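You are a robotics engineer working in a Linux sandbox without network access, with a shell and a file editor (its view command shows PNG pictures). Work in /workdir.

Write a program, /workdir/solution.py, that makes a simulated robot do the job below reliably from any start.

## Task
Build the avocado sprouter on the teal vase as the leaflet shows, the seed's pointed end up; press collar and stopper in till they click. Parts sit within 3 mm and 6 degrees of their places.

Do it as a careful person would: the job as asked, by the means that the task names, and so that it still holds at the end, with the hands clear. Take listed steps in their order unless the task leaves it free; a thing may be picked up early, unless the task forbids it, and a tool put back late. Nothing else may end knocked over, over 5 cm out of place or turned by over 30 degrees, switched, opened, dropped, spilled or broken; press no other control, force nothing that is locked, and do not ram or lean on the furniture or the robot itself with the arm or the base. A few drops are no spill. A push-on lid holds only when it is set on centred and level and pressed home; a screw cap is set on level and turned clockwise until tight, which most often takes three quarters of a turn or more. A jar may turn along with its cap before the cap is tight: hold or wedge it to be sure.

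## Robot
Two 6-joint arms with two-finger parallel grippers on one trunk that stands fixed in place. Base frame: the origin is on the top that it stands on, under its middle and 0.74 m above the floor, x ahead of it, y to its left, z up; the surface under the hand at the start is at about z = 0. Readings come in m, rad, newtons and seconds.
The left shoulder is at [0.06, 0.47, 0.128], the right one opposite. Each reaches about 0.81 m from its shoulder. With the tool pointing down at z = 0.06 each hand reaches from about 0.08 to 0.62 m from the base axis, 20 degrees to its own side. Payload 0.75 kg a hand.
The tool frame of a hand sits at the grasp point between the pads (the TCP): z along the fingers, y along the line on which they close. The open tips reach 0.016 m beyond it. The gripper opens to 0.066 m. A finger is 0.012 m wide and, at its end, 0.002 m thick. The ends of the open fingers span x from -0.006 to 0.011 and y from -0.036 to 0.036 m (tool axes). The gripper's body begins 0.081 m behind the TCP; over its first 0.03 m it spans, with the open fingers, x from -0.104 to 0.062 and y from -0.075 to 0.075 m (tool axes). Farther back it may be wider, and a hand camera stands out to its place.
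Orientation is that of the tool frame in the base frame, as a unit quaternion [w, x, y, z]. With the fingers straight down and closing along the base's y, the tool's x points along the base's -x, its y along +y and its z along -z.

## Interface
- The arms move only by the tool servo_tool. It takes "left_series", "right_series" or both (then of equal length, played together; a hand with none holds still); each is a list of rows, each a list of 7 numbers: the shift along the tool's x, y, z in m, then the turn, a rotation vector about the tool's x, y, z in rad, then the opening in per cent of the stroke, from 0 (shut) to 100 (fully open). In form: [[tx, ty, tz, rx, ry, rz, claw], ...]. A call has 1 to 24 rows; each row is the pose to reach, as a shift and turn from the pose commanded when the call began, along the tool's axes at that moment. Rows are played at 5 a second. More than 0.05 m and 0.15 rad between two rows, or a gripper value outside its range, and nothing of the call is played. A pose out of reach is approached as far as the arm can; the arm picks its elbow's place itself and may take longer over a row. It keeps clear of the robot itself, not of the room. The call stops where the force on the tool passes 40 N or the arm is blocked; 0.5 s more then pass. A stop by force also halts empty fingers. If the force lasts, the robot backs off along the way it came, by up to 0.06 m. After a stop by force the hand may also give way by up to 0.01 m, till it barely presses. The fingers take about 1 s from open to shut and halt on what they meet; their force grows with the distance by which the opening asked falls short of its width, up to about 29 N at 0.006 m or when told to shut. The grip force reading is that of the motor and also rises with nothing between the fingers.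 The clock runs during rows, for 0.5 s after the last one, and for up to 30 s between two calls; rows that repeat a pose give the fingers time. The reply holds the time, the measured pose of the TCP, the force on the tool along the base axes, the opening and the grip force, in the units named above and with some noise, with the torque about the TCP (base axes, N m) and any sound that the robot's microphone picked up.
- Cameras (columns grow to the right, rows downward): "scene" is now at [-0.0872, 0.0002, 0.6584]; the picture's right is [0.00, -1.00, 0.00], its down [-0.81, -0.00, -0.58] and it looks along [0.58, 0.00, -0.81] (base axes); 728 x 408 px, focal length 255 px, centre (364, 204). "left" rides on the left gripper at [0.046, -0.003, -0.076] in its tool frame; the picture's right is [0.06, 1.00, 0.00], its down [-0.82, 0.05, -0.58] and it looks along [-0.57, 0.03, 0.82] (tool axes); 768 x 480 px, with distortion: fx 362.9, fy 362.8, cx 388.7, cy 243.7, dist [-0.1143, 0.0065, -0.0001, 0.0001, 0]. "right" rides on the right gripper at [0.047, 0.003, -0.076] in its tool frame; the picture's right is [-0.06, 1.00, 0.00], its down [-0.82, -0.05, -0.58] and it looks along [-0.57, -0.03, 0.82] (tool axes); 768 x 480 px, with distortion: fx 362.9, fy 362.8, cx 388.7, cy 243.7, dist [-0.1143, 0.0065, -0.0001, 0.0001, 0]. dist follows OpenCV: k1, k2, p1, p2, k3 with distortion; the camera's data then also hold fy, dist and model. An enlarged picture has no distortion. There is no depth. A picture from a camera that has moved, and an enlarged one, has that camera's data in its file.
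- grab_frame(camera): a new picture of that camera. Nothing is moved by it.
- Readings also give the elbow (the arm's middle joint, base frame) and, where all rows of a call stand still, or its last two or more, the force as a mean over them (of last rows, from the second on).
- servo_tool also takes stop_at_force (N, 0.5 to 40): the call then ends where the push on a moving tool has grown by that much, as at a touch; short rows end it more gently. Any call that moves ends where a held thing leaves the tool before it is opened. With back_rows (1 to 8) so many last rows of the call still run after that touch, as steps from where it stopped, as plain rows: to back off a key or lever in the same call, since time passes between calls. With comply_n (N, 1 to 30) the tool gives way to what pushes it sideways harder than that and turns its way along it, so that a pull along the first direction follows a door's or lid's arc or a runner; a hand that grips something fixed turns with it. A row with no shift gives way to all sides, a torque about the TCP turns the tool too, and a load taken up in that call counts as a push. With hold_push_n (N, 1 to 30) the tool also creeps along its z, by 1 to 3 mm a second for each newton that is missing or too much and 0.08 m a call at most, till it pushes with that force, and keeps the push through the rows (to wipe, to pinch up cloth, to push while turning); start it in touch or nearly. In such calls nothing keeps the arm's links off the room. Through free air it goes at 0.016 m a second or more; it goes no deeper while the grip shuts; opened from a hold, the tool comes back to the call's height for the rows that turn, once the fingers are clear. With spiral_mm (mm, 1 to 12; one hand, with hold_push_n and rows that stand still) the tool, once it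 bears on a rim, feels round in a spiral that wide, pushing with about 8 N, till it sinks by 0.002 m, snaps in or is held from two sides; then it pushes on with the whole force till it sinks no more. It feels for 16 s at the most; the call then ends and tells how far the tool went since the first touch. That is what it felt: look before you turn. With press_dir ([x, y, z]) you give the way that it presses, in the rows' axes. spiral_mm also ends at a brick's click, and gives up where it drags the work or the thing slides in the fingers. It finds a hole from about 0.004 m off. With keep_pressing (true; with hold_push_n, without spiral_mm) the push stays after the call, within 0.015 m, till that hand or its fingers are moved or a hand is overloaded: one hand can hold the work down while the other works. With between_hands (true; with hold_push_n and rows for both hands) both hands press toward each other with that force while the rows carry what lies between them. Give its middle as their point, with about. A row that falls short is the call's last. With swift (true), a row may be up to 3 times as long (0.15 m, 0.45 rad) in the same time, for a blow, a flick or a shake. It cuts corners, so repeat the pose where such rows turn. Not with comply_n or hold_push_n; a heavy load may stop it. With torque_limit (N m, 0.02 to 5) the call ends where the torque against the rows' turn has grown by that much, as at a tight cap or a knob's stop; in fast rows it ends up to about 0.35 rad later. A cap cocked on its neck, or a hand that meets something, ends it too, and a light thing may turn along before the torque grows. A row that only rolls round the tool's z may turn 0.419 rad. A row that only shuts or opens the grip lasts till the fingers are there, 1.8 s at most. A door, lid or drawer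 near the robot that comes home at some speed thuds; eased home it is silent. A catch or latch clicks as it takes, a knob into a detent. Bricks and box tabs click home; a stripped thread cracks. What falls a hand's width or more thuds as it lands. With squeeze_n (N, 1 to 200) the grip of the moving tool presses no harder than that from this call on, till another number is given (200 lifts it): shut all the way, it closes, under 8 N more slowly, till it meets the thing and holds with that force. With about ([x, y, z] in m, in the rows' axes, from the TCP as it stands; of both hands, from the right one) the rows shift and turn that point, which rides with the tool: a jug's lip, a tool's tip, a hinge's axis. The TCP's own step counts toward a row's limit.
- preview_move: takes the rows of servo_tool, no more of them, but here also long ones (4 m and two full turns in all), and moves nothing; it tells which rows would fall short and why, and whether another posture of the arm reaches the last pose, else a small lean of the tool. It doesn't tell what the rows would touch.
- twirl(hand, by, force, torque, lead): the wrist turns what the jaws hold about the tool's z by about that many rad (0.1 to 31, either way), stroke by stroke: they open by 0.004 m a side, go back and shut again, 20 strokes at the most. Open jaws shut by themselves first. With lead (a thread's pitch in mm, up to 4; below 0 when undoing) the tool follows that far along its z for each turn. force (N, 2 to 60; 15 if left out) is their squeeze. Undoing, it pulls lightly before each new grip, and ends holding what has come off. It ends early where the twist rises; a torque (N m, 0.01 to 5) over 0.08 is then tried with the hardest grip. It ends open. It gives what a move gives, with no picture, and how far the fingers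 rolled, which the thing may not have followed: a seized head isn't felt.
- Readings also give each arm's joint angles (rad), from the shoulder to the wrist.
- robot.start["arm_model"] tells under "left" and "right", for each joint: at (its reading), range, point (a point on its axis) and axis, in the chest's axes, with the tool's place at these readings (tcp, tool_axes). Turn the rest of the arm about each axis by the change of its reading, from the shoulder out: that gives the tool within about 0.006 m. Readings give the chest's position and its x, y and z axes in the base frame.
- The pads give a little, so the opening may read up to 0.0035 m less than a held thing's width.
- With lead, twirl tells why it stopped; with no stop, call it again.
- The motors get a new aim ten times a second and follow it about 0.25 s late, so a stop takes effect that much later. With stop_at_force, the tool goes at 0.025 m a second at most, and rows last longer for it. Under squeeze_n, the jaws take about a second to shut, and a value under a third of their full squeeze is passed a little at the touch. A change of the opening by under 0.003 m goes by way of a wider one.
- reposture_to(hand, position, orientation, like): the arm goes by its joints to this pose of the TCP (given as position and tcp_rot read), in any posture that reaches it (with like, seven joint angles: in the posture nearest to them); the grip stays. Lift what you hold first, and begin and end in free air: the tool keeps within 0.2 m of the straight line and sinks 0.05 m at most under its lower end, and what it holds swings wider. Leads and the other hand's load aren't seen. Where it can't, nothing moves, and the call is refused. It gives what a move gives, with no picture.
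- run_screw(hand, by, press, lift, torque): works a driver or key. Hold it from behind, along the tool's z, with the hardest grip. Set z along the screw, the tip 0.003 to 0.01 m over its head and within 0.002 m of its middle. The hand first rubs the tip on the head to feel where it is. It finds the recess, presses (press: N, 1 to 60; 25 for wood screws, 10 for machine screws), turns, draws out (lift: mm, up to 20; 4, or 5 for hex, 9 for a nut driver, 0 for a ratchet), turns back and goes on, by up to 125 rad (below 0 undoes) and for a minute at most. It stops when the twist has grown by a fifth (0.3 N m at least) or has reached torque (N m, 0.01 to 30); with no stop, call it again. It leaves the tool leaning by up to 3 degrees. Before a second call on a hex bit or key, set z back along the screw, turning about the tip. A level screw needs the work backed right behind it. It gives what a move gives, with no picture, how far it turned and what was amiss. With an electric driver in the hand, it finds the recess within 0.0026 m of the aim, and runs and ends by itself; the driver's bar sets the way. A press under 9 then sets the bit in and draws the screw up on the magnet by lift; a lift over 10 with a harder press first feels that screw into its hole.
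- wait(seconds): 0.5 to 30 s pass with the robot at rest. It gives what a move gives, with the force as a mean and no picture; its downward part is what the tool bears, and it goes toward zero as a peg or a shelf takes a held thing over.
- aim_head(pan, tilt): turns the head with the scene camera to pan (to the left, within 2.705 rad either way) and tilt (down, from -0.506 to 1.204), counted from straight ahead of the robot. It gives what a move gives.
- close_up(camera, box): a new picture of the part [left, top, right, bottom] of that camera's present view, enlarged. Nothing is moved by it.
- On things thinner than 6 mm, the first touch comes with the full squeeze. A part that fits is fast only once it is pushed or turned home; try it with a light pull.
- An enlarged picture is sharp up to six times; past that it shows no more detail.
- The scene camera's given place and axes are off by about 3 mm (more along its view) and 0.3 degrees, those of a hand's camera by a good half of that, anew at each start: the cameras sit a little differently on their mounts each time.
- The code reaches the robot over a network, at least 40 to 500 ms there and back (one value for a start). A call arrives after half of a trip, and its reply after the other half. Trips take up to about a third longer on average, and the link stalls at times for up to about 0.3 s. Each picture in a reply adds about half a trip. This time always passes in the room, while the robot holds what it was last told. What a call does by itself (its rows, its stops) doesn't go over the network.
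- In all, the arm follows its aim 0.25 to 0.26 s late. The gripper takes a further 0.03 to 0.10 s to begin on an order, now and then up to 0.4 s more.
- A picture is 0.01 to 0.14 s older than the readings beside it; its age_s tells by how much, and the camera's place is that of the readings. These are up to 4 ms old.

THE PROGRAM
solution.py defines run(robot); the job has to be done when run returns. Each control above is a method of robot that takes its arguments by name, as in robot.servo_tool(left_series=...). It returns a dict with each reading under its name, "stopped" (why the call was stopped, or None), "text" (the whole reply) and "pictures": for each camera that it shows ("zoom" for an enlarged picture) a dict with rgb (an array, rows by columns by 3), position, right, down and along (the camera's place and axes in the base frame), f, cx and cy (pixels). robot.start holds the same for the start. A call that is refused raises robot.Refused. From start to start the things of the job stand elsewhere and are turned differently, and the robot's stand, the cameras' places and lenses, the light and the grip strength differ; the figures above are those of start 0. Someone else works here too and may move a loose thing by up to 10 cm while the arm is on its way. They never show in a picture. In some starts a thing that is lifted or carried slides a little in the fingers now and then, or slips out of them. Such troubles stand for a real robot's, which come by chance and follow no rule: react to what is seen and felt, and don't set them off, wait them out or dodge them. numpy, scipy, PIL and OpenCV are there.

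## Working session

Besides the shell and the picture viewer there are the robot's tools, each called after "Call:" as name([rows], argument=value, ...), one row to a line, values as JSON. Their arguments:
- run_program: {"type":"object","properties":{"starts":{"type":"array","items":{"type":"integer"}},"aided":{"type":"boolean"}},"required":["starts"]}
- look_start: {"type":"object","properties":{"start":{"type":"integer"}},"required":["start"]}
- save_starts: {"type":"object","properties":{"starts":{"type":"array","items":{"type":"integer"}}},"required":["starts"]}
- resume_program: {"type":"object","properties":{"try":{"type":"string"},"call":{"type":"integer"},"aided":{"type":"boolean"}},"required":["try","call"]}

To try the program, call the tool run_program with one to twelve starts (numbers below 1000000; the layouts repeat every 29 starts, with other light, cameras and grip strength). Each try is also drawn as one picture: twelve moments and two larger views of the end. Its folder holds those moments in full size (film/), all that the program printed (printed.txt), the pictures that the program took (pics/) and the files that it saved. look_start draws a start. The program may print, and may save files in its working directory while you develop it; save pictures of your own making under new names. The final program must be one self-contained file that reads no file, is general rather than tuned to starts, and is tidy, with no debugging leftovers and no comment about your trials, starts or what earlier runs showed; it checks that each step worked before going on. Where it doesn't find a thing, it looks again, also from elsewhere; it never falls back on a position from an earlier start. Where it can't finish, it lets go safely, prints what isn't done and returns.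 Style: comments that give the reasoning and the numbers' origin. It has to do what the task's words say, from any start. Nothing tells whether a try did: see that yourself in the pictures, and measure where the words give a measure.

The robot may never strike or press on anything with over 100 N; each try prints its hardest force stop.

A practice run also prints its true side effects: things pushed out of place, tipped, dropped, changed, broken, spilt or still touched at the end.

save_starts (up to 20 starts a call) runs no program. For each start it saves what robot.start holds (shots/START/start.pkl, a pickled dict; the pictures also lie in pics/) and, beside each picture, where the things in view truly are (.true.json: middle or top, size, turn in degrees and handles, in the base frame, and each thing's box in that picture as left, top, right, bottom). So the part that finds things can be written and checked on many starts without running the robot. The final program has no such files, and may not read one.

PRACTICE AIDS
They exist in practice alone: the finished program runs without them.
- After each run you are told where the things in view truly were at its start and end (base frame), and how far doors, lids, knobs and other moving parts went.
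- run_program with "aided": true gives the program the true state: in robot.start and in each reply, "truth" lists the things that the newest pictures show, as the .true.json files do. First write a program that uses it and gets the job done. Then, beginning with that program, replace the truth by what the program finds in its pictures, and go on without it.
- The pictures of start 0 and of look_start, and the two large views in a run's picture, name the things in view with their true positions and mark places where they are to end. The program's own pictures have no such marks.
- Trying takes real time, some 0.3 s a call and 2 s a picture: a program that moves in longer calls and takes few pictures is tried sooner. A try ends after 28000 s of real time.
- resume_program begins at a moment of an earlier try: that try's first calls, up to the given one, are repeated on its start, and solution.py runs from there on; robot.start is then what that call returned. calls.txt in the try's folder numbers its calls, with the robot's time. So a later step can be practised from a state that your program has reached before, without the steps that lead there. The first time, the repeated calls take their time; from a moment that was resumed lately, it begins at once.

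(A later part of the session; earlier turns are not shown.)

View /tmp/a.png

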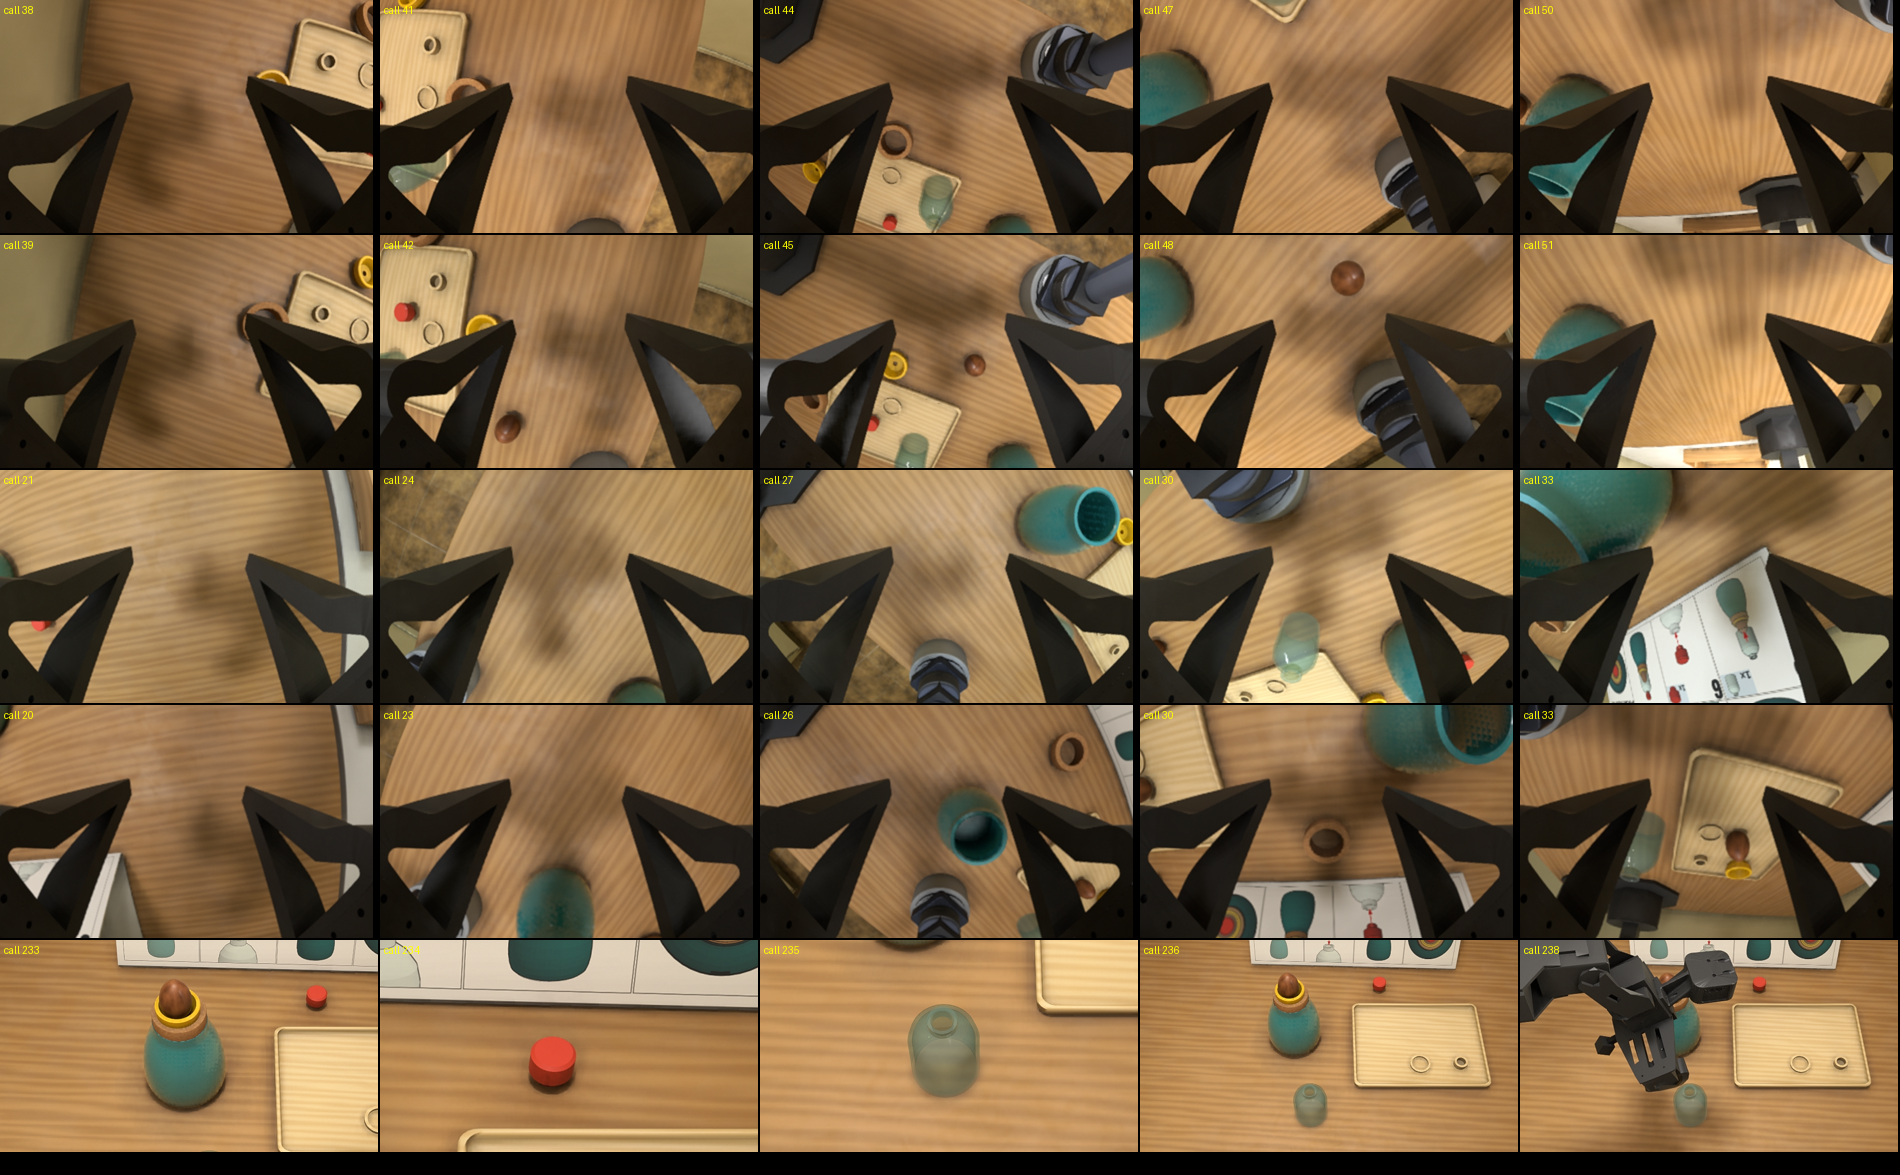

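```bash
cd /workdir; cmp solution.py dev/final_b.py && echo "solution.py is the file that was tried"; grep -nEi "trial|practice|debug|truth|pickle|\bopen\(|earlier|layout|print\(" solution.py; grep -n "^import\|^from" solution.py
```

```text
solution.py is the file that was tried
2289:        print("Not done: " + "; ".join(undone) if undone else "The sprouter is built.")
9:from collections import Counter, namedtuple
10:from contextlib import suppress
11:from copy import copy
12:from functools import partial
13:from itertools import product
15:import cv2
16:import numpy as np
17:from scipy.spatial.transform import Rotation
```

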